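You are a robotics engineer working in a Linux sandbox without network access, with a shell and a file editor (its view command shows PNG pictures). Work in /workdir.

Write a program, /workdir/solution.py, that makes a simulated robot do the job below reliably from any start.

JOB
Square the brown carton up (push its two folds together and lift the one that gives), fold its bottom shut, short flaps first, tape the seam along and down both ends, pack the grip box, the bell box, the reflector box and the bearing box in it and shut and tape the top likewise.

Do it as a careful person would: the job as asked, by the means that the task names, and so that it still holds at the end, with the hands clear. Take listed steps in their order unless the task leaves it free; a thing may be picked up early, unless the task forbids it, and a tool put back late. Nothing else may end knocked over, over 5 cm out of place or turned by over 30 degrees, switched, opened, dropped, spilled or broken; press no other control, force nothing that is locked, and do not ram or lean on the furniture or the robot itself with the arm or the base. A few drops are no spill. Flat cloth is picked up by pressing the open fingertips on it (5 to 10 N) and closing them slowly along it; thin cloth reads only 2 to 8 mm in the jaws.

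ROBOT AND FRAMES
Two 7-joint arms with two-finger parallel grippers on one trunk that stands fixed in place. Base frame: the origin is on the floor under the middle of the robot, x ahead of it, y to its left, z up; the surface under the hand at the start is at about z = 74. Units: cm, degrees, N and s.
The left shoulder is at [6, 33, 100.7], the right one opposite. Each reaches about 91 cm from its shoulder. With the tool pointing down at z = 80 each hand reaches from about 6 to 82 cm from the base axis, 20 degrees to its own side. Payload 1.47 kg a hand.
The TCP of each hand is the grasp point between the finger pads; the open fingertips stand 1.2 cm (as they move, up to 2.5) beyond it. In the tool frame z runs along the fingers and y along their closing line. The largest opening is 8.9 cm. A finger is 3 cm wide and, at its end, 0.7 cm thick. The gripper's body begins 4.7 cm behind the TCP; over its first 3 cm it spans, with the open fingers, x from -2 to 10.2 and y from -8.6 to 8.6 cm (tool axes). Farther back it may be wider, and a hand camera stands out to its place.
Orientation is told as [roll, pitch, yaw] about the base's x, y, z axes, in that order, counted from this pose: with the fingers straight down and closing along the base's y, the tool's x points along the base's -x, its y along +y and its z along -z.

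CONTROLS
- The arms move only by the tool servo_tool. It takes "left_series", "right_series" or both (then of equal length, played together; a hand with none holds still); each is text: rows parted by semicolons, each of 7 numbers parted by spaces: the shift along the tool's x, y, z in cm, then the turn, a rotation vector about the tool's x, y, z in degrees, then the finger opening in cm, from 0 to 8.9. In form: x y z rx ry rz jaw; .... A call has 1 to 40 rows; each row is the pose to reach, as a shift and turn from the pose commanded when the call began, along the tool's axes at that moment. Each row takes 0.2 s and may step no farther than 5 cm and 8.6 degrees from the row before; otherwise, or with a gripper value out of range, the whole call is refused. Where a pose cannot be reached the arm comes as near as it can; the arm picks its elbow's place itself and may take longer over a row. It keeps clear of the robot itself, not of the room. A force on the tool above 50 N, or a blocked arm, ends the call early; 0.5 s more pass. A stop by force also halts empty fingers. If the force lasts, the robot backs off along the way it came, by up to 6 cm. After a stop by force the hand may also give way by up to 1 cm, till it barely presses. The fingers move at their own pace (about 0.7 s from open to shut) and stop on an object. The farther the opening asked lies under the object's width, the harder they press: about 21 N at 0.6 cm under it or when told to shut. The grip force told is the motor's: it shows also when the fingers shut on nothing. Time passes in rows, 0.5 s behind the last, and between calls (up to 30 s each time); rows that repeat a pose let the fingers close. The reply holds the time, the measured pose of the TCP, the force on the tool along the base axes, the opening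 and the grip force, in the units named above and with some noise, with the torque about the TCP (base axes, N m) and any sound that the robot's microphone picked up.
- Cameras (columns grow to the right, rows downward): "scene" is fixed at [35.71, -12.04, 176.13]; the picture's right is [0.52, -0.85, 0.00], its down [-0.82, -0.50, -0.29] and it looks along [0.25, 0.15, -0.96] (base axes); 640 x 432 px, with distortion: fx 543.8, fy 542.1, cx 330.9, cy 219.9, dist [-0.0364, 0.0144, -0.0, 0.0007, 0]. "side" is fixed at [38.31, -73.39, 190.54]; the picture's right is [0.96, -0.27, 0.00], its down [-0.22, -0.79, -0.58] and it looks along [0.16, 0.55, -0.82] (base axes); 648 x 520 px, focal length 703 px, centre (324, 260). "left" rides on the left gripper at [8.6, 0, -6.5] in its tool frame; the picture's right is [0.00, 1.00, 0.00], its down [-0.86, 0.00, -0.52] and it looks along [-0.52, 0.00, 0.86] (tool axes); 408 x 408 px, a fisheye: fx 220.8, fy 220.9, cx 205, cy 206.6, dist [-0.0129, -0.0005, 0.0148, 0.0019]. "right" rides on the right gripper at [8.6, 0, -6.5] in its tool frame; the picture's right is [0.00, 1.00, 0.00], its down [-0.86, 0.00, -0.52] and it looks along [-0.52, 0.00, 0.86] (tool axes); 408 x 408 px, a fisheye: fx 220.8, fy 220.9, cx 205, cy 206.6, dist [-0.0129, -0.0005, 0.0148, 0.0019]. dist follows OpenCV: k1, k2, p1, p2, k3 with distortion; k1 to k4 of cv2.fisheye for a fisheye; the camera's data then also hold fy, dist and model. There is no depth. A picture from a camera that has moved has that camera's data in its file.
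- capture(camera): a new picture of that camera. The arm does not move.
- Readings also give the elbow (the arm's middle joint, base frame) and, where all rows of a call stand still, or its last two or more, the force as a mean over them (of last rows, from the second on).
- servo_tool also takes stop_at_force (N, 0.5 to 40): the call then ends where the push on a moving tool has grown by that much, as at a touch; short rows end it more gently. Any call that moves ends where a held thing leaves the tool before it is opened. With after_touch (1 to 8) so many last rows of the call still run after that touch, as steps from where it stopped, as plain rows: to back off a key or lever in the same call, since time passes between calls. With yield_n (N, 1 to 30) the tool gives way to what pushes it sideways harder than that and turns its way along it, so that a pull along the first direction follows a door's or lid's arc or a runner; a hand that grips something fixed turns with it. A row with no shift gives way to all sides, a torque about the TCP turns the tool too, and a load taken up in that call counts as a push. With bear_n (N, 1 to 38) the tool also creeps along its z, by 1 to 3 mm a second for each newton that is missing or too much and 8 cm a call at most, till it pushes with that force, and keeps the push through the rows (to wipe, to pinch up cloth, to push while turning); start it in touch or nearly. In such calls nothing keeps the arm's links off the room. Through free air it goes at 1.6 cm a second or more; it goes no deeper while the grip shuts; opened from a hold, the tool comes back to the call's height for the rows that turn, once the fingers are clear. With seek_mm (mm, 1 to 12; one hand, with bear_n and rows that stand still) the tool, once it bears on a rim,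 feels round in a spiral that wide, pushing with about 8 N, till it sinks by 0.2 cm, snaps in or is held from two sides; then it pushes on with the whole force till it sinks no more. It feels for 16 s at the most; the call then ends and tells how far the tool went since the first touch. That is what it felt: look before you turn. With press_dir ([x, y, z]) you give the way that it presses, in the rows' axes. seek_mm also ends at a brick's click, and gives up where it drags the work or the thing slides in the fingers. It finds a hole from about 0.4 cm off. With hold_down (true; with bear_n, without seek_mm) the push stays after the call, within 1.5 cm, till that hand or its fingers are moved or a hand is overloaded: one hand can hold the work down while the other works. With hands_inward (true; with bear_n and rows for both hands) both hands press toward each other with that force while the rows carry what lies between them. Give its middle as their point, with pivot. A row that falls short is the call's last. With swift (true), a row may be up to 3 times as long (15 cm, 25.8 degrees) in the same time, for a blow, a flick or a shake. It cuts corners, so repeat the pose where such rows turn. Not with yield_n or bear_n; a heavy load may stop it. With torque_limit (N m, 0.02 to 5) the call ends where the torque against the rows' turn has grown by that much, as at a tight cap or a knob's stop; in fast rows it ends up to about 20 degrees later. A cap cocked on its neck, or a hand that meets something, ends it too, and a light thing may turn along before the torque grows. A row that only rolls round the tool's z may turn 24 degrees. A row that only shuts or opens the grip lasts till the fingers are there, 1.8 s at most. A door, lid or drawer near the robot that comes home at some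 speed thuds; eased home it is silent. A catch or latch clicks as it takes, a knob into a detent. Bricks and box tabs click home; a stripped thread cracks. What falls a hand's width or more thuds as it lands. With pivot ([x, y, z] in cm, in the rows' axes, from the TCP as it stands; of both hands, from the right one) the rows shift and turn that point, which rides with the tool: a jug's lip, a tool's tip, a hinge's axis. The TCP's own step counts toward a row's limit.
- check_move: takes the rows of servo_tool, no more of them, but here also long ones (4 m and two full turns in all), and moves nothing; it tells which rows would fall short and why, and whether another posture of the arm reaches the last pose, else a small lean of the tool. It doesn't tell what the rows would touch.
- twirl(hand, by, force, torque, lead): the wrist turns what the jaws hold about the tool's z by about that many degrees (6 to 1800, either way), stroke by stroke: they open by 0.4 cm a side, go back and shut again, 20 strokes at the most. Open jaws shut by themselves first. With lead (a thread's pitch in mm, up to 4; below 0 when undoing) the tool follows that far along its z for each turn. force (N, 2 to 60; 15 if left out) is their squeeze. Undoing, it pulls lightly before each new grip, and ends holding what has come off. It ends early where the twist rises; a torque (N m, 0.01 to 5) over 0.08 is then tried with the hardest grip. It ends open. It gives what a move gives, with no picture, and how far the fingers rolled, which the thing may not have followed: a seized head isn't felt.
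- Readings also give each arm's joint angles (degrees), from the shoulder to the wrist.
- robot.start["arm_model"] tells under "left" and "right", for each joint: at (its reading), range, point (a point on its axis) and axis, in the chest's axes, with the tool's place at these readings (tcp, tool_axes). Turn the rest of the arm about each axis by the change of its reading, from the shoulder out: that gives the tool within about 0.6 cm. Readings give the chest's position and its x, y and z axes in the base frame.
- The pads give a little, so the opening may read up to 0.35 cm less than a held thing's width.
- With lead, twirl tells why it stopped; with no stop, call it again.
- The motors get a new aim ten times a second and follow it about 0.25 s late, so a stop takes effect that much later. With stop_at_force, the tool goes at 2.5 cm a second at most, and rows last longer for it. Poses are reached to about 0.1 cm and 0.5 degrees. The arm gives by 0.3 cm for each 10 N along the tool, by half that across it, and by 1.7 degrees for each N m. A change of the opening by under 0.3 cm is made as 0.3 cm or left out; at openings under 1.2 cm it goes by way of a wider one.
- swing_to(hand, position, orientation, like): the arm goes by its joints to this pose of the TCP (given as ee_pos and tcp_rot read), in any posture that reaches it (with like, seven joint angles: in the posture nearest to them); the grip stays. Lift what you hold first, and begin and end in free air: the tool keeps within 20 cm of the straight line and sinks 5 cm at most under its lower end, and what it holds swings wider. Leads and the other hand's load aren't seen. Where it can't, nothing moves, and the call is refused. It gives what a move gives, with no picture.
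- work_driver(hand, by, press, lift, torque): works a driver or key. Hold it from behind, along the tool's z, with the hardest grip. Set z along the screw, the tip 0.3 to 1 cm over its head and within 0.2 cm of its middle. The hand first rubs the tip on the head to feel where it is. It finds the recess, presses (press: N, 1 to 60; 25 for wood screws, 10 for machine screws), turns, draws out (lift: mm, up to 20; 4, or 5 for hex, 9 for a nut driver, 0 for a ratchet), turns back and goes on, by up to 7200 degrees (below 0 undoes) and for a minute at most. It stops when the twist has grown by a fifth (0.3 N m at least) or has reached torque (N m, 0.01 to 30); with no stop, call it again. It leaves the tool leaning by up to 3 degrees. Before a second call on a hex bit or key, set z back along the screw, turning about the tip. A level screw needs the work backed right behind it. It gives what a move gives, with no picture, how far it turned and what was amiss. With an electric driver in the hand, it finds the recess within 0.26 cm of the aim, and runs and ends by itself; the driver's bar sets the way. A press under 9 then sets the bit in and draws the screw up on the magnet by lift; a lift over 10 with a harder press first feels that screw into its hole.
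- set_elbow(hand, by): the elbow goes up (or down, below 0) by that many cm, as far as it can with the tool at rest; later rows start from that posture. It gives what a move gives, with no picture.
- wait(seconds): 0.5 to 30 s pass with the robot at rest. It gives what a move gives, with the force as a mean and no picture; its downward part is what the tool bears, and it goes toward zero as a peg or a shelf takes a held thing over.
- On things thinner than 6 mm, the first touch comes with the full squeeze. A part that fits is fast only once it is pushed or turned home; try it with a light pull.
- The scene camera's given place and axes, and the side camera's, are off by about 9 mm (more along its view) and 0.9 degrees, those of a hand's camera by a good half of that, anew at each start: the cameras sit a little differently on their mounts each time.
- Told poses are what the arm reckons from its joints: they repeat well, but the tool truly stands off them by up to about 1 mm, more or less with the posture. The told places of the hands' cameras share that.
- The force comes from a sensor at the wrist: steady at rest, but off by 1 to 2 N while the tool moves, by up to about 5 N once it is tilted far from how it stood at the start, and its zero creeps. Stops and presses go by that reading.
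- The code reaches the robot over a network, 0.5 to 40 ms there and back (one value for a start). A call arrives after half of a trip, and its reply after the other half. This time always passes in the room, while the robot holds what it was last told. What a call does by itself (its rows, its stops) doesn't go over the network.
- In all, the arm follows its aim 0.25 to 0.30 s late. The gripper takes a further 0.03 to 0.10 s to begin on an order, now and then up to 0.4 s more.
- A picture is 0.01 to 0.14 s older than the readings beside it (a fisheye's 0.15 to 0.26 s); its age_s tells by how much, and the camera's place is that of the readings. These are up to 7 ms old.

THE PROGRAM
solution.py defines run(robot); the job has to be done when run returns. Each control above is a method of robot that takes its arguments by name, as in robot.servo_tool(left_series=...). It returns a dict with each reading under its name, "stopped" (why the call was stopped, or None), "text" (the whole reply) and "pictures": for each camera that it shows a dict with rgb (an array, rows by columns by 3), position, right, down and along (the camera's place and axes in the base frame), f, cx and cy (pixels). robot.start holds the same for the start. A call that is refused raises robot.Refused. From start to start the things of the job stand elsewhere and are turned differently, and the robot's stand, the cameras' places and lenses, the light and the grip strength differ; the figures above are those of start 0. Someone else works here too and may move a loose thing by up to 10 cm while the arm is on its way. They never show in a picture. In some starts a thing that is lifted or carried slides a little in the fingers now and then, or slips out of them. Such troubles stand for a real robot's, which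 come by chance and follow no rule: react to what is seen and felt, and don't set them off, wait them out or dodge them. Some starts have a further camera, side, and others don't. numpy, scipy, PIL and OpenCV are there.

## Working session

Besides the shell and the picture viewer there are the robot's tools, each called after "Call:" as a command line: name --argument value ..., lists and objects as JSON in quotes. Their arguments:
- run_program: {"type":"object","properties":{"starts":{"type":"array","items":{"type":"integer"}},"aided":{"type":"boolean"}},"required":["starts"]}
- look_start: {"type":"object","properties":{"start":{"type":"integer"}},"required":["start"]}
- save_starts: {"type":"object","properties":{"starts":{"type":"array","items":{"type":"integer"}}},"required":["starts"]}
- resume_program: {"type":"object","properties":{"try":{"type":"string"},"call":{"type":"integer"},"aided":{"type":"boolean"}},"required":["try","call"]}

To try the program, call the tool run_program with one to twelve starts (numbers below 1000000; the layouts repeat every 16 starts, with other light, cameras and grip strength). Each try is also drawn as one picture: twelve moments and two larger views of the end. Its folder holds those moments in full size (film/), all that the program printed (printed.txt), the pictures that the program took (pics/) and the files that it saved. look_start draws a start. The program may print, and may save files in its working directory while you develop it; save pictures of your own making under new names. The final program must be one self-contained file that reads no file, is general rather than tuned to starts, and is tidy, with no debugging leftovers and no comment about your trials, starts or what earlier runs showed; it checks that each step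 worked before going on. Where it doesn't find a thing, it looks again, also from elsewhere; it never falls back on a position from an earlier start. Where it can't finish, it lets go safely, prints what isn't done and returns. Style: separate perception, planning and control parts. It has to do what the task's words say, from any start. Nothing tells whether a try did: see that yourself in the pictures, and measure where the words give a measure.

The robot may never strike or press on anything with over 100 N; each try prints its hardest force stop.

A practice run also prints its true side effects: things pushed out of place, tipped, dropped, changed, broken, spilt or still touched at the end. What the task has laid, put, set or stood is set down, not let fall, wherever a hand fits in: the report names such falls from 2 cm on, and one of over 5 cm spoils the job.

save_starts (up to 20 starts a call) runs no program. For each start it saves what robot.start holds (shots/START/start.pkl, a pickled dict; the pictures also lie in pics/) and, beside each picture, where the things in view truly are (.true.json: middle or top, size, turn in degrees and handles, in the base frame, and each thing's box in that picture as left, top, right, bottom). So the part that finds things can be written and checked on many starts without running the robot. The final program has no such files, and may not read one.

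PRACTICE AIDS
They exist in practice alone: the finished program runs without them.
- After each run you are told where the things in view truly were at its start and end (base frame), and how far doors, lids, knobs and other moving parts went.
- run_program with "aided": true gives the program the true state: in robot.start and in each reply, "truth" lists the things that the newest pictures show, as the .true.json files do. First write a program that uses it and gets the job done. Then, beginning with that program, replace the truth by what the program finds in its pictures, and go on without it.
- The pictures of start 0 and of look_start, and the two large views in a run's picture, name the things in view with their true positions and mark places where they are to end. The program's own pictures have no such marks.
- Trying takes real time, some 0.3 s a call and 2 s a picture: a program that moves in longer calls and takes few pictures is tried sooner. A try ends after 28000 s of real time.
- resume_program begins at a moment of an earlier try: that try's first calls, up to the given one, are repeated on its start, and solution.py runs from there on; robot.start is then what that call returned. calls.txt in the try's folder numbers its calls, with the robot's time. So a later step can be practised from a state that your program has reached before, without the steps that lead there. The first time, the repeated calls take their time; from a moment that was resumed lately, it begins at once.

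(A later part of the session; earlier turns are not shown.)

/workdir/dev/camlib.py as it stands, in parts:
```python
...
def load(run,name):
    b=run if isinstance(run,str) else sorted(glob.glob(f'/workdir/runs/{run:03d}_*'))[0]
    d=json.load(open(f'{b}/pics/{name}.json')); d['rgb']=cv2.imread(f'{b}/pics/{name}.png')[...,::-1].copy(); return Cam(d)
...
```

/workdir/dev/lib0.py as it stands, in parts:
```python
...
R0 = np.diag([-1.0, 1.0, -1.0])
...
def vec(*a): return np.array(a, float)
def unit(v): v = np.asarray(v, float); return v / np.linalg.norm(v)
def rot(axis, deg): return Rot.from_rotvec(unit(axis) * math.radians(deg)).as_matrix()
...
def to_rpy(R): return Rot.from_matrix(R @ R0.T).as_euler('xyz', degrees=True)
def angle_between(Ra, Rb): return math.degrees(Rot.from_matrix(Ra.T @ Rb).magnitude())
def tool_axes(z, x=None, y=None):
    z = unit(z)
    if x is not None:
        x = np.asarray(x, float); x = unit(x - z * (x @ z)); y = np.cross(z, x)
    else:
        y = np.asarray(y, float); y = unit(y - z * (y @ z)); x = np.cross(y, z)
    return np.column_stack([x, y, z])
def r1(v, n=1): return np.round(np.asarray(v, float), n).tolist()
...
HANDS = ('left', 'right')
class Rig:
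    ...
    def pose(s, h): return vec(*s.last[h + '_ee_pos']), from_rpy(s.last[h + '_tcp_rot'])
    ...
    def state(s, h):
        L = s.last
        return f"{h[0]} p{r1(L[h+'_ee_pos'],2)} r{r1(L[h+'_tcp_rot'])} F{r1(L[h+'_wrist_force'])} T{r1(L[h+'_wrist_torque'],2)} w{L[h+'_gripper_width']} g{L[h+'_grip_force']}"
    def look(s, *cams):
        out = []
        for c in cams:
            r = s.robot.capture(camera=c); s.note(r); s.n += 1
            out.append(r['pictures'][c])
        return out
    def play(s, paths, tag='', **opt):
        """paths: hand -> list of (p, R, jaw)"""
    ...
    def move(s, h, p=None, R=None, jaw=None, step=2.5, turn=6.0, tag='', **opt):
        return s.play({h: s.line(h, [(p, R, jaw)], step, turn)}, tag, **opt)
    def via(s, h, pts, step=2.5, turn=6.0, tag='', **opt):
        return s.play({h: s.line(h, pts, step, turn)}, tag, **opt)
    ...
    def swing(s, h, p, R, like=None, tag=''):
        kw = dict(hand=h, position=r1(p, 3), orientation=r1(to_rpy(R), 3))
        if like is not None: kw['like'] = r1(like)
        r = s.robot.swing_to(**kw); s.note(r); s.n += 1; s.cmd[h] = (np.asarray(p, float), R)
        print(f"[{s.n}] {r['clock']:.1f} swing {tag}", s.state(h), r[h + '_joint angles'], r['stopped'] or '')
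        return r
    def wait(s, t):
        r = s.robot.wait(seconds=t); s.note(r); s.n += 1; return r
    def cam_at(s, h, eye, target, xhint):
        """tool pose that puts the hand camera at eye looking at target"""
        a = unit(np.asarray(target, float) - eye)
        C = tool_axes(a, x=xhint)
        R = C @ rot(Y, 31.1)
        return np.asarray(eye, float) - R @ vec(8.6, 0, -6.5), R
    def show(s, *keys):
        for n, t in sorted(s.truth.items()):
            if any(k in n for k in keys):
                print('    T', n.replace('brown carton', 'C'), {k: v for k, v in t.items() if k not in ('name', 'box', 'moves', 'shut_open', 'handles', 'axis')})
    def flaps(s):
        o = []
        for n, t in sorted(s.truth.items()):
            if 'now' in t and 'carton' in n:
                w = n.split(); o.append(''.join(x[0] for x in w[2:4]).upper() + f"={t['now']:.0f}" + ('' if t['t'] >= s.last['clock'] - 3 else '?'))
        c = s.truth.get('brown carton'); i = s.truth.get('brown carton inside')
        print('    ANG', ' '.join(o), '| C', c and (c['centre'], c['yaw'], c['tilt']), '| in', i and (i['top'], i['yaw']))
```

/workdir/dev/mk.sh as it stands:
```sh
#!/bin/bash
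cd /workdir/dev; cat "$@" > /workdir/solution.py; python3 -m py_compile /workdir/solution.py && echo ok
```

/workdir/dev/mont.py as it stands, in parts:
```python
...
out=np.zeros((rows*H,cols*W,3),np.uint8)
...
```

View /tmp/m.png

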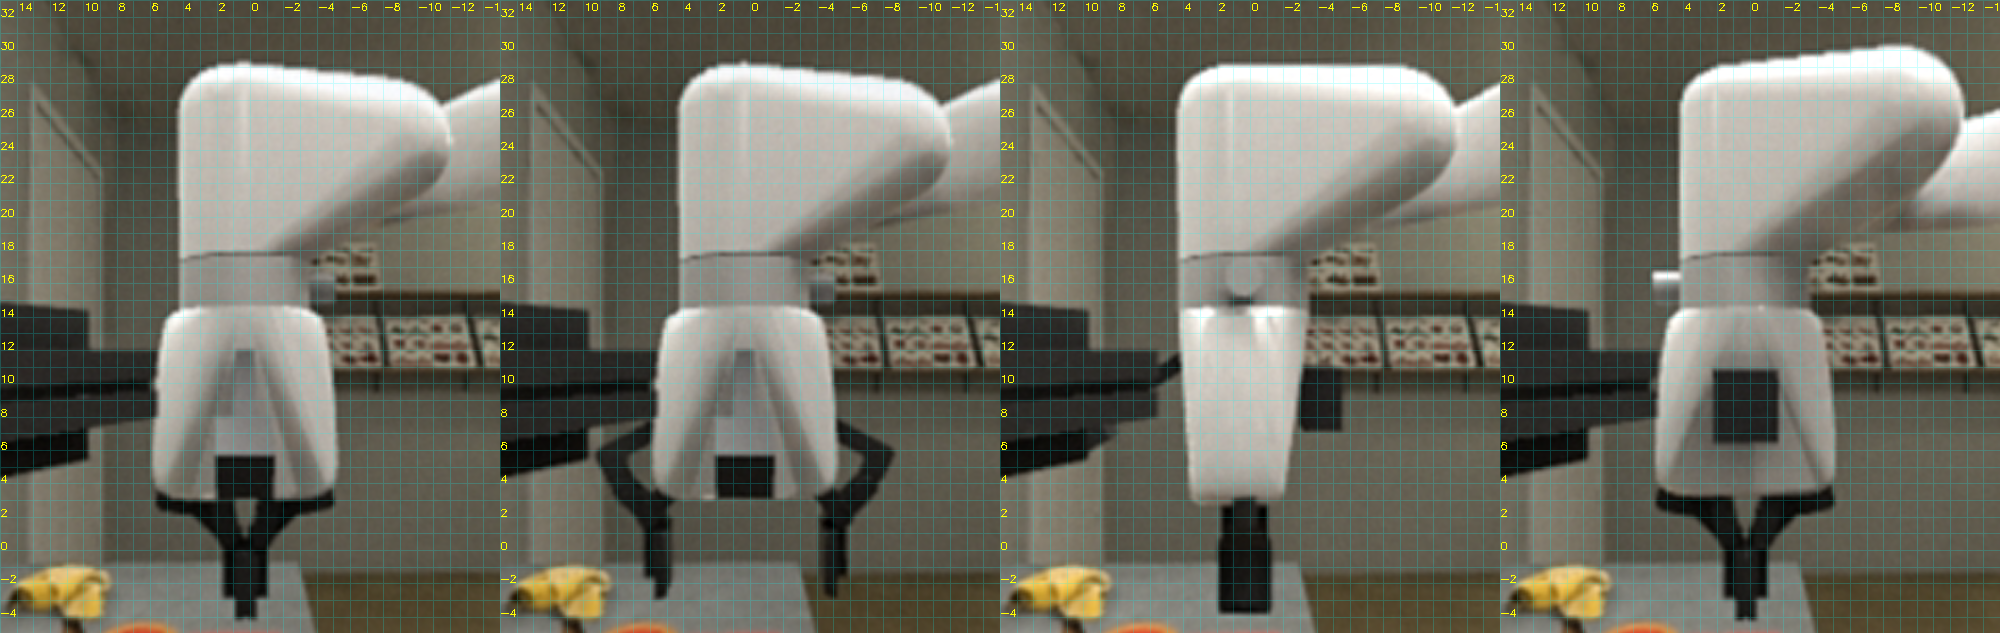

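```bash
cd /workdir/dev
cat > kin.py <<'E'

class Kin:
    def __init__(s, m, chest):
        s.q0 = np.radians(m['at']); s.lim = np.radians(m['range'])
        s.pt = np.array(m['point']) + chest; s.ax = np.array([unit(a) for a in m['axis']])
        s.p0 = np.array(m['tcp']) + chest
        u, _, v = np.linalg.svd(np.array(m['tool_axes']).T); s.Rt = u @ v
    def fk(s, q):
        R = np.eye(3); t = np.zeros(3); pts = []; axs = []
        for i in range(7):
            pts.append(R @ s.pt[i] + t); axs.append(R @ s.ax[i])
            a = s.ax[i]; d = q[i] - s.q0[i]
            K = np.array([[0, -a[2], a[1]], [a[2], 0, -a[0]], [-a[1], a[0], 0]])
            Q = np.eye(3) + math.sin(d) * K + (1 - math.cos(d)) * K @ K
            t = t + R @ (s.pt[i] - Q @ s.pt[i]); R = R @ Q
        return R @ s.p0 + t, R @ s.Rt, np.array(pts), np.array(axs)
    def ik(s, p, R, q, iters=60, up=0.0):
        q = np.array(q, float)
        for it in range(iters):
            pc, Rc, pts, axs = s.fk(q)
            e = np.r_[(p - pc) / 30, Rot.from_matrix(R @ Rc.T).as_rotvec()]
            J = np.vstack([np.cross(axs, pc - pts).T / 30, axs.T])
            Jp = J.T @ np.linalg.inv(J @ J.T + 1e-4 * np.eye(6))
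            m = np.radians(25)
            g = np.clip(s.lim[:, 0] + m - q, 0, None) - np.clip(q - s.lim[:, 1] + m, 0, None)
            g[:3] += up * np.cross(axs[:3], pts[3] - pts[:3])[:, 2] / 30
            dq = Jp @ e + (0.3 * (g - Jp @ (J @ g)) if it < iters - 8 else 0)
            n = np.abs(dq).max()
            q = np.clip(q + dq * min(1, 0.3 / (n + 1e-9)), s.lim[:, 0], s.lim[:, 1])
            if n < 1e-4: break
        pc, Rc, pts, _ = s.fk(q)
        return q, np.linalg.norm(p - pc) + angle_between(R, Rc) / 5, pts
E
cat lib0.py kin.py > /tmp/k.py; cat >> /tmp/k.py <<'E'
st=pickle.load(open('/workdir/shots/0/start.pkl','rb'))
K={h:Kin(st['arm_model'][h],vec(*st['chest position'])) for h in HANDS}
def sols(h,p,R,n=30,up=0.5):
    rng=np.random.default_rng(0); out=[]
    k=K[h]
    for i in range(n):
        q,e,pts=k.ik(p,R,rng.uniform(k.lim[:,0],k.lim[:,1])*0.8,80,up)
        if e<0.1 and not any(np.abs(q-o[0]).max()<0.35 for o in out): out.append((q,pts))
    return out
E
cat > /tmp/t.py <<'E'
exec(open('/tmp/k.py').read())
p,R,_,_=K['right'].fk(np.radians([100.5, -36.4, -121.9, 118.9, -3.5, 30.4, 43.3])); print(p,to_rpy(R))
for nm,p,R in [('grasp',vec(57,-49,77),rot(Z,187)@R0),
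   ('th90 camdown',vec(70,-15,104),tool_axes(Y,x=-Z)),
   ('th45 camdown',vec(35,-15,96),tool_axes(Y,x=X-Z)),
   ('th90 toolx',vec(60,-28,104),tool_axes(X,x=-Z))]:
    print(nm)
    for q,pts in sols('right',p,R):
        if pts[3][2]>100: print('  ',r1(np.degrees(q),0),r1(pts[3],0),r1(pts[5],0))
E
python3 /tmp/t.py
```

```text
[ 59.1147277  -49.86296022  84.06163522] [-27.72772126 -11.5425733  112.67609153]
grasp
   [171.0, -29.0, 171.0, 113.0, 7.0, 38.0, -29.0] [24.0, -37.0, 124.0] [50.0, -46.0, 102.0]
   [-7.0, 29.0, -11.0, 113.0, 9.0, 38.0, -30.0] [25.0, -36.0, 124.0] [50.0, -46.0, 102.0]
   [-35.0, 30.0, 19.0, 113.0, -15.0, 39.0, -14.0] [23.0, -43.0, 124.0] [49.0, -48.0, 102.0]
   [-4.0, 60.0, -30.0, 64.0, -151.0, -63.0, 139.0] [33.0, -38.0, 111.0] [63.0, -53.0, 102.0]
   [-159.0, -37.0, 138.0, 111.0, 35.0, 45.0, -48.0] [27.0, -29.0, 122.0] [51.0, -44.0, 102.0]
   [137.0, -32.0, -153.0, 113.0, -21.0, 40.0, -10.0] [22.0, -44.0, 123.0] [49.0, -49.0, 102.0]
   [-173.0, -68.0, 124.0, 67.0, -125.0, -71.0, 126.0] [35.0, -34.0, 109.0] [62.0, -55.0, 102.0]
th90 camdown
   [-18.0, 45.0, 18.0, 76.0, 76.0, 88.0, 61.0] [30.0, -39.0, 118.0] [63.0, -40.0, 108.0]
   [4.0, 45.0, -18.0, 76.0, 97.0, 103.0, 60.0] [30.0, -33.0, 118.0] [63.0, -40.0, 108.0]
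   [155.0, -48.0, -151.0, 76.0, 69.0, 83.0, 62.0] [30.0, -41.0, 117.0] [63.0, -40.0, 108.0]
th45 camdown
   [173.0, 2.0, 173.0, 155.0, 77.0, 96.0, -19.0] [10.0, -34.0, 130.0] [32.0, -40.0, 103.0]
   [-29.0, -2.0, 14.0, 155.0, 77.0, 97.0, -20.0] [10.0, -34.0, 130.0] [32.0, -40.0, 103.0]
   [101.0, -78.0, -109.0, 134.0, -157.0, -42.0, -170.0] [16.0, -60.0, 105.0] [41.0, -40.0, 92.0]
   [-36.0, 37.0, 22.0, 142.0, -109.0, -79.0, 142.0] [24.0, -44.0, 121.0] [36.0, -40.0, 88.0]
   [-117.0, 8.0, 103.0, 156.0, 74.0, 90.0, -18.0] [9.0, -38.0, 130.0] [32.0, -40.0, 103.0]
   [92.0, 5.0, -107.0, 155.0, 79.0, 101.0, -20.0] [11.0, -32.0, 130.0] [32.0, -40.0, 103.0]
   [-94.0, -8.0, 79.0, 155.0, 80.0, 103.0, -21.0] [11.0, -30.0, 130.0] [32.0, -40.0, 103.0]
   [59.0, -6.0, -73.0, 156.0, 75.0, 91.0, -18.0] [10.0, -37.0, 130.0] [32.0, -40.0, 103.0]
   [7.0, -2.0, -21.0, 155.0, 77.0, 96.0, -19.0] [10.0, -34.0, 130.0] [32.0, -40.0, 103.0]
th90 toolx
   [-121.0, 16.0, 129.0, 146.0, -168.0, 48.0, -21.0] [7.0, -39.0, 130.0] [35.0, -31.0, 111.0]
   [-1.0, -10.0, 9.0, 145.0, -169.0, 46.0, -6.0] [6.0, -32.0, 130.0] [35.0, -29.0, 112.0]
   [46.0, -13.0, -38.0, 146.0, -168.0, 47.0, -16.0] [7.0, -37.0, 130.0] [35.0, -30.0, 111.0]
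   [151.0, 13.0, -143.0, 145.0, -170.0, 45.0, 0.0] [6.0, -29.0, 130.0] [35.0, -28.0, 112.0]
   [128.0, -43.0, -106.0, 146.0, 12.0, -82.0, 136.0] [23.0, -47.0, 121.0] [35.0, -23.0, 99.0]
   [143.0, -25.0, -128.0, 147.0, 12.0, -78.0, 157.0] [21.0, -39.0, 126.0] [35.0, -25.0, 97.0]
   [-27.0, 21.0, 41.0, 148.0, 12.0, -77.0, 163.0] [20.0, -36.0, 127.0] [35.0, -26.0, 97.0]
   [-26.0, -12.0, 34.0, 145.0, -170.0, 45.0, -0.0] [6.0, -30.0, 130.0] [35.0, -28.0, 112.0]
```

```bash
cd /workdir/dev && cat > ex.py <<'E'

NAT={'right':np.radians([-5,30,0,100,0,70,0]),'left':np.radians([-5,30,0,100,0,70,0])}
def kin_of(g):
    if not hasattr(g,'K'):
        st=g.robot.start if 'arm_model' in g.robot.start else pickle.load(open('/workdir/shots/0/start.pkl','rb'))
        g.K={h:Kin(st['arm_model'][h],vec(*st['chest position'])) for h in HANDS}
    return g.K
def goto(g,h,p,R,seed=None,tag=''):
    k=kin_of(g)[h]; best=None
    seeds=[np.radians(seed)] if seed is not None else [NAT[h]+np.radians([0,0,0,0,a,0,b]) for a in (0,-70,70) for b in (-120,0,120)]
    for q0 in seeds:
        q,e,pts=k.ik(np.asarray(p,float),R,q0,80,0.3)
        c=e*100+np.abs((q-NAT[h])*[1,1,1,0.3,0.6,0.6,0.3]).sum()
        if best is None or c<best[0]: best=(c,q,e)
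    if best[2]>0.2: print('IK FAIL',h,best[2])
    return g.swing(h,p,R,np.degrees(best[1]),tag)
ROLLER=vec(19.3,3.6,0.3)
def gun_pose(c,theta,t=-X):
    th=math.radians(theta)
    R=tool_axes(np.cross(t,Z),x=-t*math.cos(th)-Z*math.sin(th))
    return np.asarray(c,float)-R@ROLLER,R
def roller(g):
    p,R=g.pose('right'); return p+R@ROLLER
E
cat > e4.py <<'E'
def run(robot):
    g = Rig(robot)
    a=7; ex=rot(Z,a)@X; H=vec(53,-49.2,77.2)+4*ex
    R=tool_axes(-Z,x=ex)
    g.move('right',vec(50,-40,104),jaw=5)
    goto(g,'right',H+14*Z,R)
    g.move('right',H,step=1.5); g.move('right',jaw=0); g.wait(0.5); print(g.state('right'))
    g.look('right'); g.show('gun')
    g.move('right',H+2*Z,step=0.4); g.wait(1); print(g.state('right')); g.show('gun')
    g.move('right',H+20*Z,step=1.5); g.wait(1); print(g.state('right')); g.show('gun')
    g.look('side'); g.show('gun')
    p,R=gun_pose(vec(64,1,88),40)
    p1,R1=gun_pose(vec(66,-25,88),40)
    g.via('right',[(p1,R1),(p,R)],step=2,turn=4); print(g.last['right_joint angles'])
    pl,Rl=g.cam_at('left',vec(72,14,88),vec(61,1,77),Z)
    goto(g,'left',pl,Rl)
    g.look('left','scene'); g.show('gun')
    g.move('right',p-11*Z,step=2); g.wait(1); print(g.state('right'))
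    g.move('right',p-14*Z,step=0.2,stop_at_force=2,tag='touch'); print(roller(g))
    g.look('left'); g.show('gun')
E
./mk.sh lib0.py kin.py ex.py e4.py
```

```text
ok
```

Call:
run_program --starts '[0]' --aided true

```text
start 0: the program crashed; ended at 27 s after 13 calls; force stops 0; side effects: tape gun is still touched; picture: runs/008_start0/film.png
truly, at the start (base frame, cm): grip box middle [62.0, 15.3, 75.9], turned 177.0 degrees; brown carton inside top [59.3, -15.4, 81.3], turned -87.0 degrees; bell box middle [62.7, 28.3, 76.4], turned 177.0 degrees; reflector box middle [53.4, 28.8, 75.7], turned 177.0 degrees; bearing box middle [52.8, 16.3, 75.9], turned 177.0 degrees; brown carton left bottom flap middle [55.4, -12.6, 74.8], turned to 0.0 degrees (shut 90.0, open 0.0); brown carton front bottom flap middle [55.2, -15.6, 74.2], turned to 0.0 degrees (shut 90.0, open 0.0); brown carton back bottom flap middle [55.9, -29.6, 75.1], turned to 0.0 degrees (shut 90.0, open 0.0); brown carton left wall middle [63.4, -12.2, 74.8], turned to 2.0 degrees (shut 90.0, open 0.0); black spares tray middle [57.8, 21.1, 74.7], turned 177.0 degrees; brown carton back wall middle [64.2, -29.2, 75.1], turned to 178.0 degrees (shut 90.0, open 0.0); brown carton left top flap middle [71.4, -11.8, 74.8], turned to 0.0 degrees (shut 90.0, open 0.0); brown carton front top flap middle [71.9, -14.8, 74.2], turned to 0.0 degrees (shut 90.0, open 0.0); brown carton back top flap middle [72.6, -28.8, 75.1], turned to 0.0 degrees (shut 90.0, open 0.0); red tape gun middle [62.0, -46.3, 76.9], turned 7.0 degrees
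truly, at the end (base frame, cm): grip box middle [62.0, 15.3, 75.9], turned 177.0 degrees; brown carton inside top [59.3, -15.4, 81.3], turned -87.0 degrees; bell box middle [62.7, 28.3, 76.4], turned 177.0 degrees; reflector box middle [53.4, 28.8, 75.7], turned 177.0 degrees; bearing box middle [52.8, 16.3, 75.9], turned 177.0 degrees; red tape gun middle [57.0, 3.8, 100.7], turned 44.0 degrees; brown carton left bottom flap middle [55.4, -12.6, 74.8], turned to 0.0 degrees (shut 90.0, open 0.0); brown carton left wall middle [63.4, -12.2, 74.8], turned to 2.0 degrees (shut 90.0, open 0.0); brown carton front bottom flap middle [55.2, -15.6, 74.2], turned to 0.0 degrees (shut 90.0, open 0.0); black spares tray middle [57.8, 21.1, 74.7], turned 177.0 degrees; brown carton left top flap middle [71.4, -11.8, 74.8], turned to 0.0 degrees (shut 90.0, open 0.0); brown carton front top flap middle [71.9, -14.8, 74.2], turned to 0.0 degrees (shut 90.0, open 0.0); brown carton back bottom flap middle [55.9, -29.6, 75.1], turned to 0.0 degrees (shut 90.0, open 0.0); brown carton back wall middle [64.2, -29.2, 75.1], turned to 178.0 degrees (shut 90.0, open 0.0); carton leaflet middle [89.5, -12.8, 87.3], turned -79.0 degrees
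truly, parts that move: brown carton left bottom flap turns from 90 (shut) to 0 (open) degrees: 0 at the start, 0 to 0 on the way, 0 at the end; brown carton front bottom flap turns from 90 (shut) to 0 (open) degrees: 0 at the start, 0 to 0 on the way, 0 at the end; brown carton back bottom flap turns from 90 (shut) to 0 (open) degrees: 0 at the start, 0 to 0 on the way, 0 at the end; brown carton left wall turns from 90 (shut) to 0 (open) degrees: 2 at the start, 2 to 2 on the way, 2 at the end; brown carton back wall turns from 90 (shut) to 0 (open) degrees: 178 at the start, 178 to 178 on the way, 178 at the end; brown carton left top flap turns from 90 (shut) to 0 (open) degrees: 0 at the start, 0 to 0 on the way, 0 at the end; brown carton front top flap turns from 90 (shut) to 0 (open) degrees: 0 at the start, 0 to 0 on the way, 0 at the end; brown carton back top flap turns from 90 (shut) to 0 (open) degrees: 0 at the start, 0 to 0 on the way, 0 at the end
 swing  r p[56.97, -48.73, 91.23] r[0.0, 0.0, -173.1] F[-0.2, -0.2, 0.2] T[0.03, -0.03, 0.01] w5.0 g0.0 [-14.7, 15.0, -2.7, 107.2, 0.9, 57.8, -24.7] 
[3] 8.7  r p[57.02, -48.7, 77.22] r[0.0, -0.1, -173.0] F[0.1, 0.2, 0.5] T[-0.03, 0.0, 0.02] w5.0 g0.1 e0.06 
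[4] 9.8  r p[57.0, -48.7, 77.2] r[0.0, -0.1, -173.0] F[-0.1, 0.0, 0.4] T[-0.05, -0.09, 0.07] w2.18 g21.3 e0.03 
r p[56.99, -48.69, 77.2] r[0.0, -0.1, -173.0] F[-0.1, 0.0, 0.4] T[-0.06, -0.14, 0.02] w2.18 g20.4
    T red tape gun {'centre': [62.0, -46.3, 76.9], 'size': [30.7, 12.5, 5.8], 'yaw': 7.0, 'tilt': 0, 'foot_top_z': [74.0, 79.8], 't': 10.8}
[7] 12.4  r p[56.97, -48.71, 79.23] r[0.2, -0.1, -172.9] F[0.0, -0.2, -3.2] T[-0.1, 0.11, 0.01] w2.18 g20.7 e0.03 
r p[56.97, -48.7, 79.21] r[0.2, 0.0, -173.0] F[0.1, 0.0, -3.0] T[-0.13, 0.1, 0.01] w2.18 g20.6
    T red tape gun {'centre': [62.2, -46.3, 78.4], 'size': [30.7, 12.5, 5.8], 'yaw': 7.0, 'tilt': 6, 'foot_top_z': [73.8, 83.1], 't': 13.9}
[9] 16.8  r p[56.95, -48.78, 97.19] r[0.1, -0.3, -173.0] F[-0.3, 0.2, -4.3] T[-0.16, 0.25, 0.01] w2.18 g21.4 e0.07 
r p[56.93, -48.74, 97.19] r[-0.1, 0.0, -172.9] F[-0.2, 0.0, -3.7] T[-0.12, 0.25, 0.0] w2.18 g21.1
    T red tape gun {'centre': [62.3, -46.2, 94.2], 'size': [30.7, 12.5, 5.8], 'yaw': 8.0, 'tilt': 36, 'foot_top_z': [82.7, 105.7], 't': 18.4}
    T red tape gun {'centre': [62.3, -46.2, 94.2], 'size': [30.7, 12.5, 5.8], 'yaw': 8.0, 'tilt': 36, 'foot_top_z': [82.7, 105.7], 't': 18.4}
[12] 26.9  r p[51.57, 0.71, 103.08] r[-90.0, -40.3, -179.8] F[1.4, 0.1, -6.5] T[0.16, 0.26, 0.21] w2.18 g21.0 e0.09 
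[-6.3, 14.7, 20.4, 122.1, 96.2, 77.2, -6.9]
IK FAIL left 10.224450446607232
Traceback (most recent call last):
  File "solution.py", line 186, in run
    goto(g,'left',pl,Rl)
    ~~~~^^^^^^^^^^^^^^^^
  File "solution.py", line 163, in goto
    return g.swing(h,p,R,np.degrees(best[1]),tag)
           ~~~~~~~^^^^^^^^^^^^^^^^^^^^^^^^^^^^^^^
  File "solution.py", line 94, in swing
    r = s.robot.swing_to(**kw); s.note(r); s.n += 1; s.cmd[h] = (np.asarray(p, float), R)
Refused: it found no way there; nothing moved
```

```bash
cd /workdir/dev
cat >> ex.py <<'E'
def tip_rows(H,ex,frac=0.72,n=16):
    Ra=tool_axes(-Z,x=ex); _,Rb=gun_pose(H,35,-ex)
    foot=vec(ROLLER[0],ROLLER[1],3.2); P=H+Ra@foot
    w=Rot.from_matrix(Ra.T@Rb).as_rotvec(); rows=[]
    for s in np.linspace(0,frac,n+1)[1:]:
        R=Ra@Rot.from_rotvec(w*s).as_matrix()
        tilt=math.acos(-R[2,2])
        rows.append((P+Z*1.2*math.sin(tilt)-R@foot,R,0))
    return rows
E
cat > e4.py <<'E'
def run(robot):
    g = Rig(robot)
    a=7; ex=rot(Z,a)@X; H=vec(53,-49.2,77.2)+4*ex
    R=tool_axes(-Z,x=ex)
    g.verbose=False
    g.move('right',vec(50,-40,104),jaw=5)
    goto(g,'right',H+14*Z,R)
    g.move('right',H,step=1.5); g.move('right',jaw=0)
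    g.verbose=True
    g.look('side')
    rows=tip_rows(H,ex)
    g.play({'right':rows}); g.show('gun')
    g.move('right',g.cmd['right'][0]+10*Z,step=1.5); g.show('gun')
    p,R=gun_pose(vec(64,1,88),40)
    p1,R1=gun_pose(vec(66,-25,88),40)
    g.via('right',[(p1,R1),(p,R)],step=2,turn=4); print(g.last['right_joint angles'])
    pl,Rl=g.cam_at('left',vec(68,16,92),vec(61,1,77),Z)
    print(pl,to_rpy(Rl))
    pl,Rl=g.cam_at('left',vec(66,18,90),vec(62,1,77),-Y)
    print(pl,to_rpy(Rl))
    pl,Rl=g.cam_at('left',vec(66,19,90),vec(62,1,77),-X)
    print(pl,to_rpy(Rl))
    goto(g,'left',pl,Rl)
    g.look('left','scene'); g.show('gun')
    g.move('right',p-11*Z,step=2); g.wait(1); print(g.state('right'))
    g.move('right',p-14*Z,step=0.2,stop_at_force=2,tag='touch'); print(roller(g))
    g.look('left'); g.show('gun')
    g.move('right',g.cmd['right'][0]-0.8*Z,step=0.2,tag='press'); print(roller(g)); g.show('gun')
    for k in range(4):
        g.move('right',g.cmd['right'][0]-2.5*X,step=0.5,tag='roll'); print(roller(g))
        g.look('left'); g.show('gun','tape')
E
./mk.sh lib0.py kin.py ex.py e4.py
```

```text
ok
```

Call:
run_program --starts '[0]' --aided true

```text
start 0: the program crashed; ended at 22 s after 9 calls; force stops 0; side effects: tape gun is still touched; picture: runs/009_start0/film.png
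truly, at the start (base frame, cm): grip box middle [62.0, 15.3, 75.9], turned 177.0 degrees; brown carton inside top [59.3, -15.4, 81.3], turned -87.0 degrees; bell box middle [62.7, 28.3, 76.4], turned 177.0 degrees; reflector box middle [53.4, 28.8, 75.7], turned 177.0 degrees; bearing box middle [52.8, 16.3, 75.9], turned 177.0 degrees; brown carton left bottom flap middle [55.4, -12.6, 74.8], turned to 0.0 degrees (shut 90.0, open 0.0); brown carton front bottom flap middle [55.2, -15.6, 74.2], turned to 0.0 degrees (shut 90.0, open 0.0); brown carton back bottom flap middle [55.9, -29.6, 75.1], turned to 0.0 degrees (shut 90.0, open 0.0); brown carton left wall middle [63.4, -12.2, 74.8], turned to 2.0 degrees (shut 90.0, open 0.0); black spares tray middle [57.8, 21.1, 74.7], turned 177.0 degrees; brown carton back wall middle [64.2, -29.2, 75.1], turned to 178.0 degrees (shut 90.0, open 0.0); brown carton left top flap middle [71.4, -11.8, 74.8], turned to 0.0 degrees (shut 90.0, open 0.0); brown carton front top flap middle [71.9, -14.8, 74.2], turned to 0.0 degrees (shut 90.0, open 0.0); brown carton back top flap middle [72.6, -28.8, 75.1], turned to 0.0 degrees (shut 90.0, open 0.0); red tape gun middle [62.0, -46.3, 76.9], turned 7.0 degrees
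truly, at the end (base frame, cm): grip box middle [62.0, 15.3, 75.9], turned 177.0 degrees; brown carton inside top [59.3, -15.4, 81.3], turned -87.0 degrees; bell box middle [62.7, 28.3, 76.4], turned 177.0 degrees; reflector box middle [53.4, 28.8, 75.7], turned 177.0 degrees; bearing box middle [52.8, 16.3, 75.9], turned 177.0 degrees; red tape gun middle [57.0, 1.5, 100.9], turned 8.0 degrees; brown carton left bottom flap middle [55.4, -12.6, 74.8], turned to 0.0 degrees (shut 90.0, open 0.0); brown carton left wall middle [63.4, -12.2, 74.8], turned to 2.0 degrees (shut 90.0, open 0.0); brown carton front bottom flap middle [55.2, -15.6, 74.2], turned to 0.0 degrees (shut 90.0, open 0.0); black spares tray middle [57.8, 21.1, 74.7], turned 177.0 degrees; brown carton left top flap middle [71.4, -11.8, 74.8], turned to 0.0 degrees (shut 90.0, open 0.0); brown carton front top flap middle [71.9, -14.8, 74.2], turned to 0.0 degrees (shut 90.0, open 0.0); brown carton back bottom flap middle [55.9, -29.6, 75.1], turned to 0.0 degrees (shut 90.0, open 0.0); brown carton back wall middle [64.2, -29.2, 75.1], turned to 178.0 degrees (shut 90.0, open 0.0); carton leaflet middle [89.5, -12.8, 87.3], turned -79.0 degrees
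truly, parts that move: brown carton left bottom flap turns from 90 (shut) to 0 (open) degrees: 0 at the start, 0 to 0 on the way, 0 at the end; brown carton front bottom flap turns from 90 (shut) to 0 (open) degrees: 0 at the start, 0 to 0 on the way, 0 at the end; brown carton back bottom flap turns from 90 (shut) to 0 (open) degrees: 0 at the start, 0 to 0 on the way, 0 at the end; brown carton left wall turns from 90 (shut) to 0 (open) degrees: 2 at the start, 2 to 2 on the way, 2 at the end; brown carton back wall turns from 90 (shut) to 0 (open) degrees: 178 at the start, 178 to 178 on the way, 178 at the end; brown carton left top flap turns from 90 (shut) to 0 (open) degrees: 0 at the start, 0 to 0 on the way, 0 at the end; brown carton front top flap turns from 90 (shut) to 0 (open) degrees: 0 at the start, 0 to 0 on the way, 0 at the end; brown carton back top flap turns from 90 (shut) to 0 (open) degrees: 0 at the start, 0 to 0 on the way, 0 at the end
[2] 6.3 swing  r p[57.0, -48.77, 91.24] r[-0.1, -0.2, -172.9] F[-0.5, 0.0, -0.1] T[0.0, -0.08, 0.0] w5.0 g0.0 [-15.0, 15.2, -2.4, 106.9, 0.8, 58.1, -24.9] 
[6] 13.5  r p[60.52, -50.33, 86.84] r[-54.4, -22.9, 179.5] F[1.3, 0.6, -5.0] T[0.08, 0.32, 0.2] w2.18 g20.4 e1.43 
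       right hand out of reach, approached as far as the arm can: row 15 (row 15: the arm is stretched; short by 0.7 cm and 4.0 degrees)
    T red tape gun {'centre': [65.9, -48.8, 85.7], 'size': [30.7, 12.5, 5.8], 'yaw': 3.0, 'tilt': 59, 'foot_top_z': [73.0, 98.4], 't': 13.5}
[7] 14.9  r p[60.27, -50.18, 91.03] r[-54.6, -22.5, 179.7] F[1.7, 0.2, -5.4] T[0.07, 0.46, 0.22] w2.18 g21.5 e5.82 
       right hand out of reach, approached as far as the arm can: row 4 (row 4: the arm is stretched; short by 1.5 cm and 0.0 degrees)
    T red tape gun {'centre': [65.7, -48.6, 89.9], 'size': [30.7, 12.5, 5.8], 'yaw': 5.0, 'tilt': 60, 'foot_top_z': [77.1, 102.7], 't': 14.9}
[8] 21.4  r p[51.71, 0.66, 103.1] r[-89.6, -40.2, 179.8] F[1.4, 0.2, -6.7] T[0.31, 0.28, 0.23] w2.18 g21.2 e0.20 
[-14.3, 15.6, 29.3, 121.9, 94.8, 74.7, -7.0]
[66.00157013 11.71765029 82.31094643] [6.36110936e-15 7.89176601e+01 6.49831065e+01]
[63.24127584 12.68841724 81.03414647] [ 66.84150682  71.34554061 155.70268547]
[68.16858458 10.43947144 83.81739604] [-61.5211918   22.73810798 -35.47020566]
IK FAIL left 9.084643860787706
Traceback (most recent call last):
  File "solution.py", line 202, in run
    goto(g,'left',pl,Rl)
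    ~~~~^^^^^^^^^^^^^^^^
  File "solution.py", line 163, in goto
    return g.swing(h,p,R,np.degrees(best[1]),tag)
           ~~~~~~~^^^^^^^^^^^^^^^^^^^^^^^^^^^^^^^
  File "solution.py", line 94, in swing
    r = s.robot.swing_to(**kw); s.note(r); s.n += 1; s.cmd[h] = (np.asarray(p, float), R)
Refused: it found no way there; nothing moved
```

```bash
cd /workdir/dev && cp ../shots/0/start.pkl /tmp/st0.pkl && python3 - <<'E'
import pickle
st=pickle.load(open('/workdir/shots/0/start.pkl','rb'))
s=open('ex.py').read()
s=s.replace("pickle.load(open('/workdir/shots/0/start.pkl','rb'))","ARM0")
s="\nARM0="+repr({'arm_model':st['arm_model'],'chest position':st['chest position']})+"\n"+s
open('ex.py','w').write(s)
E
cat > e5.py <<'E'
def run(robot):
    g = Rig(robot); g.jaw['right']=0
    p,R=gun_pose(vec(64,1,88),40)
    g.look('side'); g.show('gun')
    pl,Rl=g.cam_at('left',vec(58,20,92),vec(62,1,77),Z)
    print(pl,to_rpy(Rl))
    g.move('left',vec(45,28,107))
    goto(g,'left',pl,Rl)
    g.look('left'); g.show('gun')
    g.move('right',p-11*Z,R,step=2); g.wait(1); print(g.state('right'))
    g.move('right',p-14*Z,step=0.2,stop_at_force=2,tag='touch'); print(roller(g))
    g.look('left'); g.show('gun')
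    g.move('right',g.cmd['right'][0]-0.8*Z,step=0.2,tag='press'); print(roller(g)); g.show('gun')
    for k in range(4):
        g.move('right',g.cmd['right'][0]-2.5*X,step=0.5,tag='roll'); print(roller(g))
        g.look('left'); g.show('gun','tape')
E
./mk.sh lib0.py kin.py ex.py e5.py; tail -3 ../runs/009_start0/calls.txt
```

```text
ok
6 13.5 s servo_tool
7 14.9 s servo_tool
8 21.4 s servo_tool
```

Call:
resume_program --try "009_start0" --call 8 --aided true

```text
start 0: the program ran to its end; ended at 39 s after 17 calls; force stops 0; side effects: tape gun is still touched; picture: runs/010_start0/film.png
truly, at the start (base frame, cm): grip box middle [62.0, 15.3, 75.9], turned 177.0 degrees; brown carton inside top [59.3, -15.4, 81.3], turned -87.0 degrees; bell box middle [62.7, 28.3, 76.4], turned 177.0 degrees; reflector box middle [53.4, 28.8, 75.7], turned 177.0 degrees; bearing box middle [52.8, 16.3, 75.9], turned 177.0 degrees; brown carton left bottom flap middle [55.4, -12.6, 74.8], turned to 0.0 degrees (shut 90.0, open 0.0); brown carton front bottom flap middle [55.2, -15.6, 74.2], turned to 0.0 degrees (shut 90.0, open 0.0); brown carton back bottom flap middle [55.9, -29.6, 75.1], turned to 0.0 degrees (shut 90.0, open 0.0); brown carton left wall middle [63.4, -12.2, 74.8], turned to 2.0 degrees (shut 90.0, open 0.0); black spares tray middle [57.8, 21.1, 74.7], turned 177.0 degrees; brown carton back wall middle [64.2, -29.2, 75.1], turned to 178.0 degrees (shut 90.0, open 0.0); brown carton left top flap middle [71.4, -11.8, 74.8], turned to 0.0 degrees (shut 90.0, open 0.0); brown carton front top flap middle [71.9, -14.8, 74.2], turned to 0.0 degrees (shut 90.0, open 0.0); brown carton back top flap middle [72.6, -28.8,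 75.1], turned to 0.0 degrees (shut 90.0, open 0.0); red tape gun middle [62.0, -46.3, 76.9], turned 7.0 degrees
truly, at the end (base frame, cm): brown carton middle [63.5, -15.2, 74.2], turned -87.0 degrees; grip box middle [62.0, 15.3, 75.9], turned 177.0 degrees; brown carton inside top [59.3, -15.4, 81.3], turned -87.0 degrees; bell box middle [62.7, 28.3, 76.4], turned 177.0 degrees; reflector box middle [53.4, 28.8, 75.7], turned 177.0 degrees; bearing box middle [52.8, 16.3, 75.9], turned 177.0 degrees; red tape gun middle [47.1, 1.6, 87.8], turned 8.0 degrees; black spares tray middle [57.8, 21.1, 74.7], turned 177.0 degrees; brown carton left bottom flap middle [55.4, -12.6, 74.8], turned to 0.0 degrees (shut 90.0, open 0.0); brown carton front bottom flap middle [55.2, -15.6, 74.2], turned to 0.0 degrees (shut 90.0, open 0.0); brown carton left wall middle [63.4, -12.2, 74.8], turned to 2.0 degrees (shut 90.0, open 0.0); brown carton left top flap middle [71.4, -11.8, 74.8], turned to 0.0 degrees (shut 90.0, open 0.0); teal painting t-shirt middle [80.1, 38.7, 77.1], its own corners (two of the hem, then the upper outer ends) [[76.7, 37.4, 74.7], [79.4, 37.1, 74.1], [85.9, 30.2, 74.1], [77.3, 48.9, 74.1]], the middle of its top edge [84.5, 40.5, 74.2], 21% lying open; brown carton front top flap middle [71.9, -14.8, 74.2], turned to 0.0 degrees (shut 90.0, open 0.0); brown carton back bottom flap middle [55.9, -29.6, 75.1], turned to 0.0 degrees (shut 90.0, open 0.0); brown carton back wall middle [64.2, -29.2, 75.1], turned to 178.0 degrees (shut 90.0, open 0.0)
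truly, parts that move: brown carton left bottom flap turns from 90 (shut) to 0 (open) degrees: 0 at the start, 0 to 0 on the way, 0 at the end; brown carton front bottom flap turns from 90 (shut) to 0 (open) degrees: 0 at the start, 0 to 0 on the way, 0 at the end; brown carton back bottom flap turns from 90 (shut) to 0 (open) degrees: 0 at the start, 0 to 0 on the way, 0 at the end; brown carton left wall turns from 90 (shut) to 0 (open) degrees: 2 at the start, 2 to 2 on the way, 2 at the end; brown carton back wall turns from 90 (shut) to 0 (open) degrees: 178 at the start, 178 to 178 on the way, 178 at the end; brown carton left top flap turns from 90 (shut) to 0 (open) degrees: 0 at the start, 0 to 0 on the way, 0 at the end; brown carton front top flap turns from 90 (shut) to 0 (open) degrees: 0 at the start, 0 to 0 on the way, 0 at the end; brown carton back top flap turns from 90 (shut) to 0 (open) degrees: 0 at the start, 0 to 0 on the way, 0 at the end
}
[59.12697842 14.6468525  82.71109632] [-6.99722030e-14  8.34125035e+01  1.01888658e+02]
[2] 22.7  l p[45.04, 27.98, 107.01] r[-0.1, 0.1, 0.0] F[-0.3, -0.2, 0.7] T[0.05, -0.05, 0.0] w8.88 g0.1 e0.05 
[3] 25.5 swing  l p[59.14, 14.69, 82.7] r[-0.8, 83.2, 101.1] F[-0.8, 0.0, -0.8] T[-0.09, 0.05, 0.2] w8.88 g0.1 [-8.0, 40.4, 3.1, 113.3, 91.7, 79.3, -153.6] 
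    T red tape gun {'centre': [57.0, 1.5, 100.9], 'size': [30.7, 12.5, 5.8], 'yaw': 8.0, 'tilt': 93, 'foot_top_z': [86.1, 115.7], 't': 25.5}
[5] 27.3  r p[51.55, 0.7, 92.19] r[-90.0, -40.1, 180.0] F[1.8, 0.1, -6.3] T[0.27, 0.28, 0.26] w2.18 g21.0 e0.03 
r p[51.54, 0.72, 92.17] r[-90.0, -40.2, 180.0] F[1.6, 0.4, -6.7] T[0.33, 0.28, 0.24] w2.18 g20.9
[7] 31.6 touch r p[51.55, 0.69, 90.4] r[-90.0, -40.0, 180.0] F[1.1, 0.0, -5.8] T[0.33, 0.16, 0.17] w2.18 g21.1 e1.24 TOUCH
[64.02062236  0.99       75.23643914]
    T red tape gun {'centre': [56.8, 1.5, 88.2], 'size': [30.7, 12.5, 5.8], 'yaw': 9.0, 'tilt': 94, 'foot_top_z': [73.4, 103.0], 't': 31.6}
[9] 32.9 press r p[51.6, 0.84, 89.91] r[-90.2, -38.4, -179.8] F[0.8, -0.2, 0.8] T[0.33, -0.58, 0.22] w2.18 g20.9 e0.35 
[64.48864622  1.19755647 75.10138926]
    T red tape gun {'centre': [57.0, 1.7, 87.9], 'size': [30.7, 12.5, 5.8], 'yaw': 8.0, 'tilt': 94, 'foot_top_z': [73.4, 102.4], 't': 32.9}
[10] 34.5 roll r p[49.21, 0.78, 89.8] r[-90.2, -38.3, -179.9] F[2.6, 0.2, -0.1] T[0.37, -0.72, 0.27] w2.18 g21.2 e0.27 
[62.12507686  1.11510608 75.01390878]
    T red tape gun {'centre': [54.6, 1.6, 87.9], 'size': [30.7, 12.5, 5.8], 'yaw': 8.0, 'tilt': 93, 'foot_top_z': [73.4, 102.3], 't': 34.5}
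[12] 36.0 roll r p[46.63, 0.76, 89.77] r[-90.3, -38.2, -180.0] F[2.0, -0.1, -0.1] T[0.4, -0.78, 0.17] w2.18 g20.6 e0.20 
[59.57176972  1.07884536 75.00690635]
    T red tape gun {'centre': [52.0, 1.6, 87.8], 'size': [30.7, 12.5, 5.8], 'yaw': 8.0, 'tilt': 94, 'foot_top_z': [73.4, 102.2], 't': 36.0}
[14] 37.6 roll r p[44.19, 0.8, 89.78] r[-90.6, -38.2, -179.7] F[2.1, -0.1, 0.7] T[0.34, -0.78, 0.23] w2.18 g21.3 e0.25 
[57.13088713  1.20544555 75.01825707]
    T red tape gun {'centre': [49.6, 1.6, 87.8], 'size': [30.7, 12.5, 5.8], 'yaw': 8.0, 'tilt': 94, 'foot_top_z': [73.4, 102.2], 't': 37.6}
[16] 39.1 roll r p[41.68, 0.76, 89.7] r[-90.5, -38.1, -179.8] F[2.0, -0.1, 0.4] T[0.43, -0.85, 0.2] w2.26 g21.5 e0.18 
[54.64698091  1.13666961 74.96040957]
    T red tape gun {'centre': [47.1, 1.6, 87.8], 'size': [30.7, 12.5, 5.8], 'yaw': 8.0, 'tilt': 94, 'foot_top_z': [73.4, 102.2], 't': 39.1}
```

```bash
cd /workdir/dev; ./mont.py 10 left -6: 3 1.4 0,0,408,330
```

```text
['016_left.png', '021_left.png', '025_left.png', '027_left.png', '029_left.png', '032_left.png'] (924, 1713, 3)
```

View /tmp/m.png

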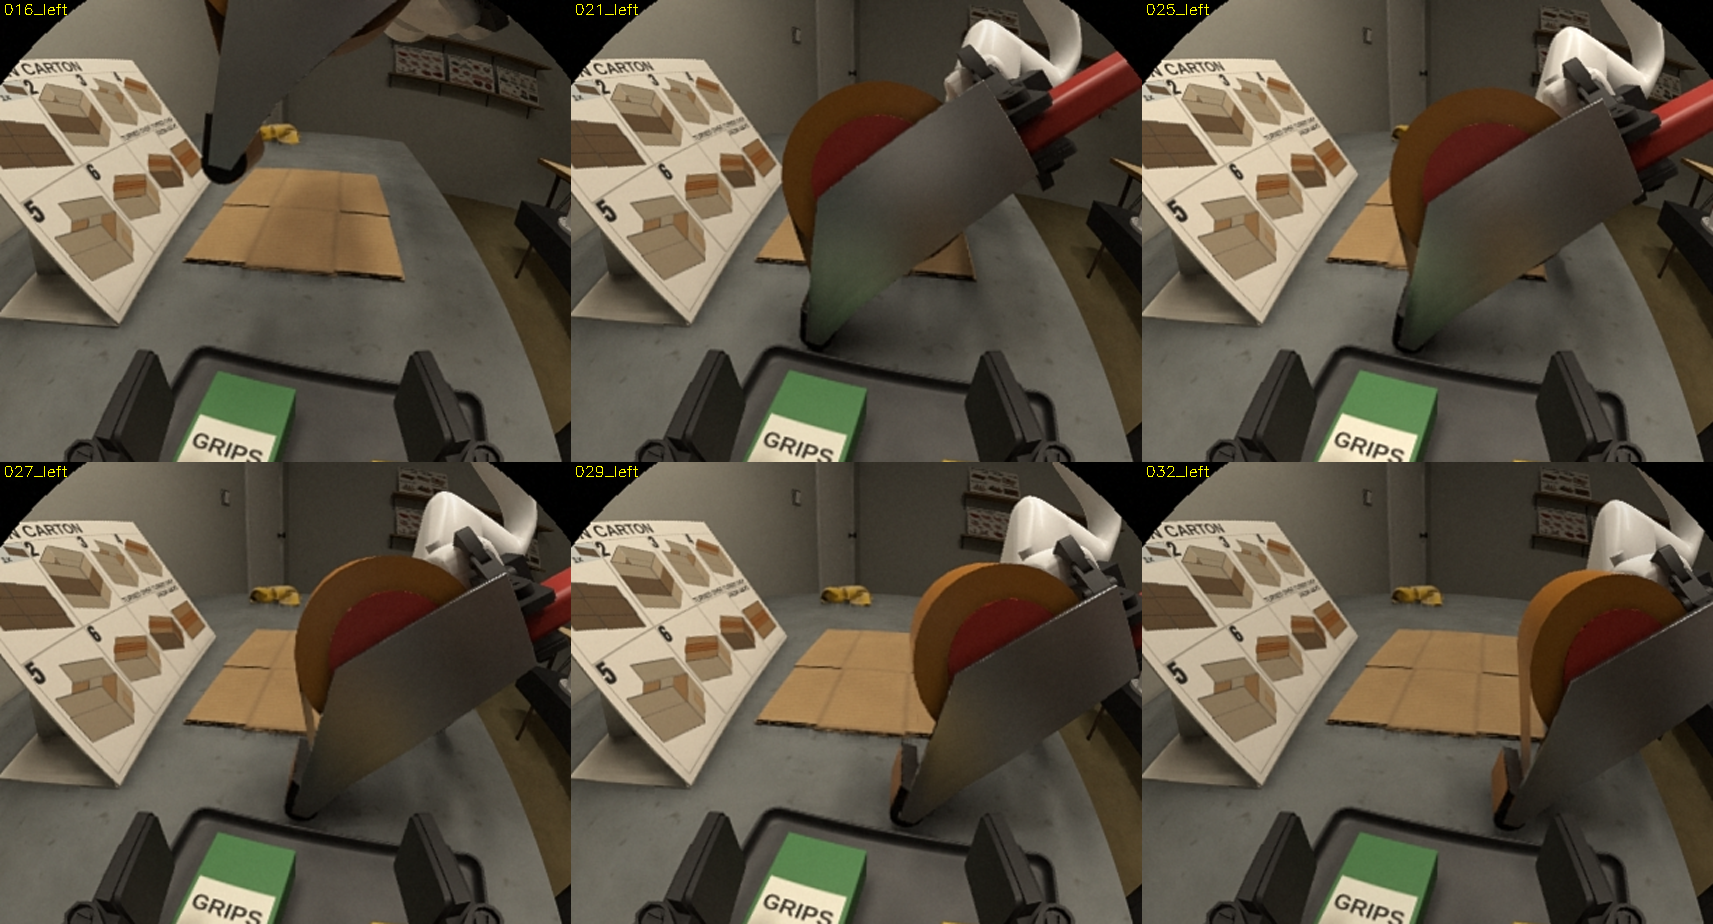

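```bash
cd /workdir/dev && cat > e5.py <<'E'
def run(robot):
    g = Rig(robot); g.jaw['right']=0
    g.verbose=False
    g.move('right',g.cmd['right'][0]+4*Z)
    p,R=gun_pose(vec(68,-25,78),50)
    g.move('right',p,R)
    pl,Rl=g.cam_at('left',vec(62,-2,94),vec(65,-25,75),Z)
    g.via('left',[(g.cmd['left'][0]+6*Z,),(pl,Rl)])
    g.verbose=True
    g.wait(0.5); print(g.state('right'))
    g.move('right',p-3*Z,step=0.2,stop_at_force=2,tag='touch'); print(roller(g))
    g.look('left')
    g.move('right',g.cmd['right'][0]-0.7*Z,step=0.2,tag='press'); print(roller(g))
    g.look('left')
    for k in range(3):
        g.move('right',g.cmd['right'][0]-2.5*X,step=0.5,tag='roll'); print(roller(g))
        g.look('left'); g.show('tape'); g.flaps()
    g.move('right',g.cmd['right'][0]+3*Z,step=0.5,tag='up'); g.look('left'); g.flaps()
E
./mk.sh lib0.py kin.py ex.py e5.py; tail -2 ../runs/010_start0/calls.txt
```

```text
ok
24 39.1 s servo_tool
25 39.1 s capture
```

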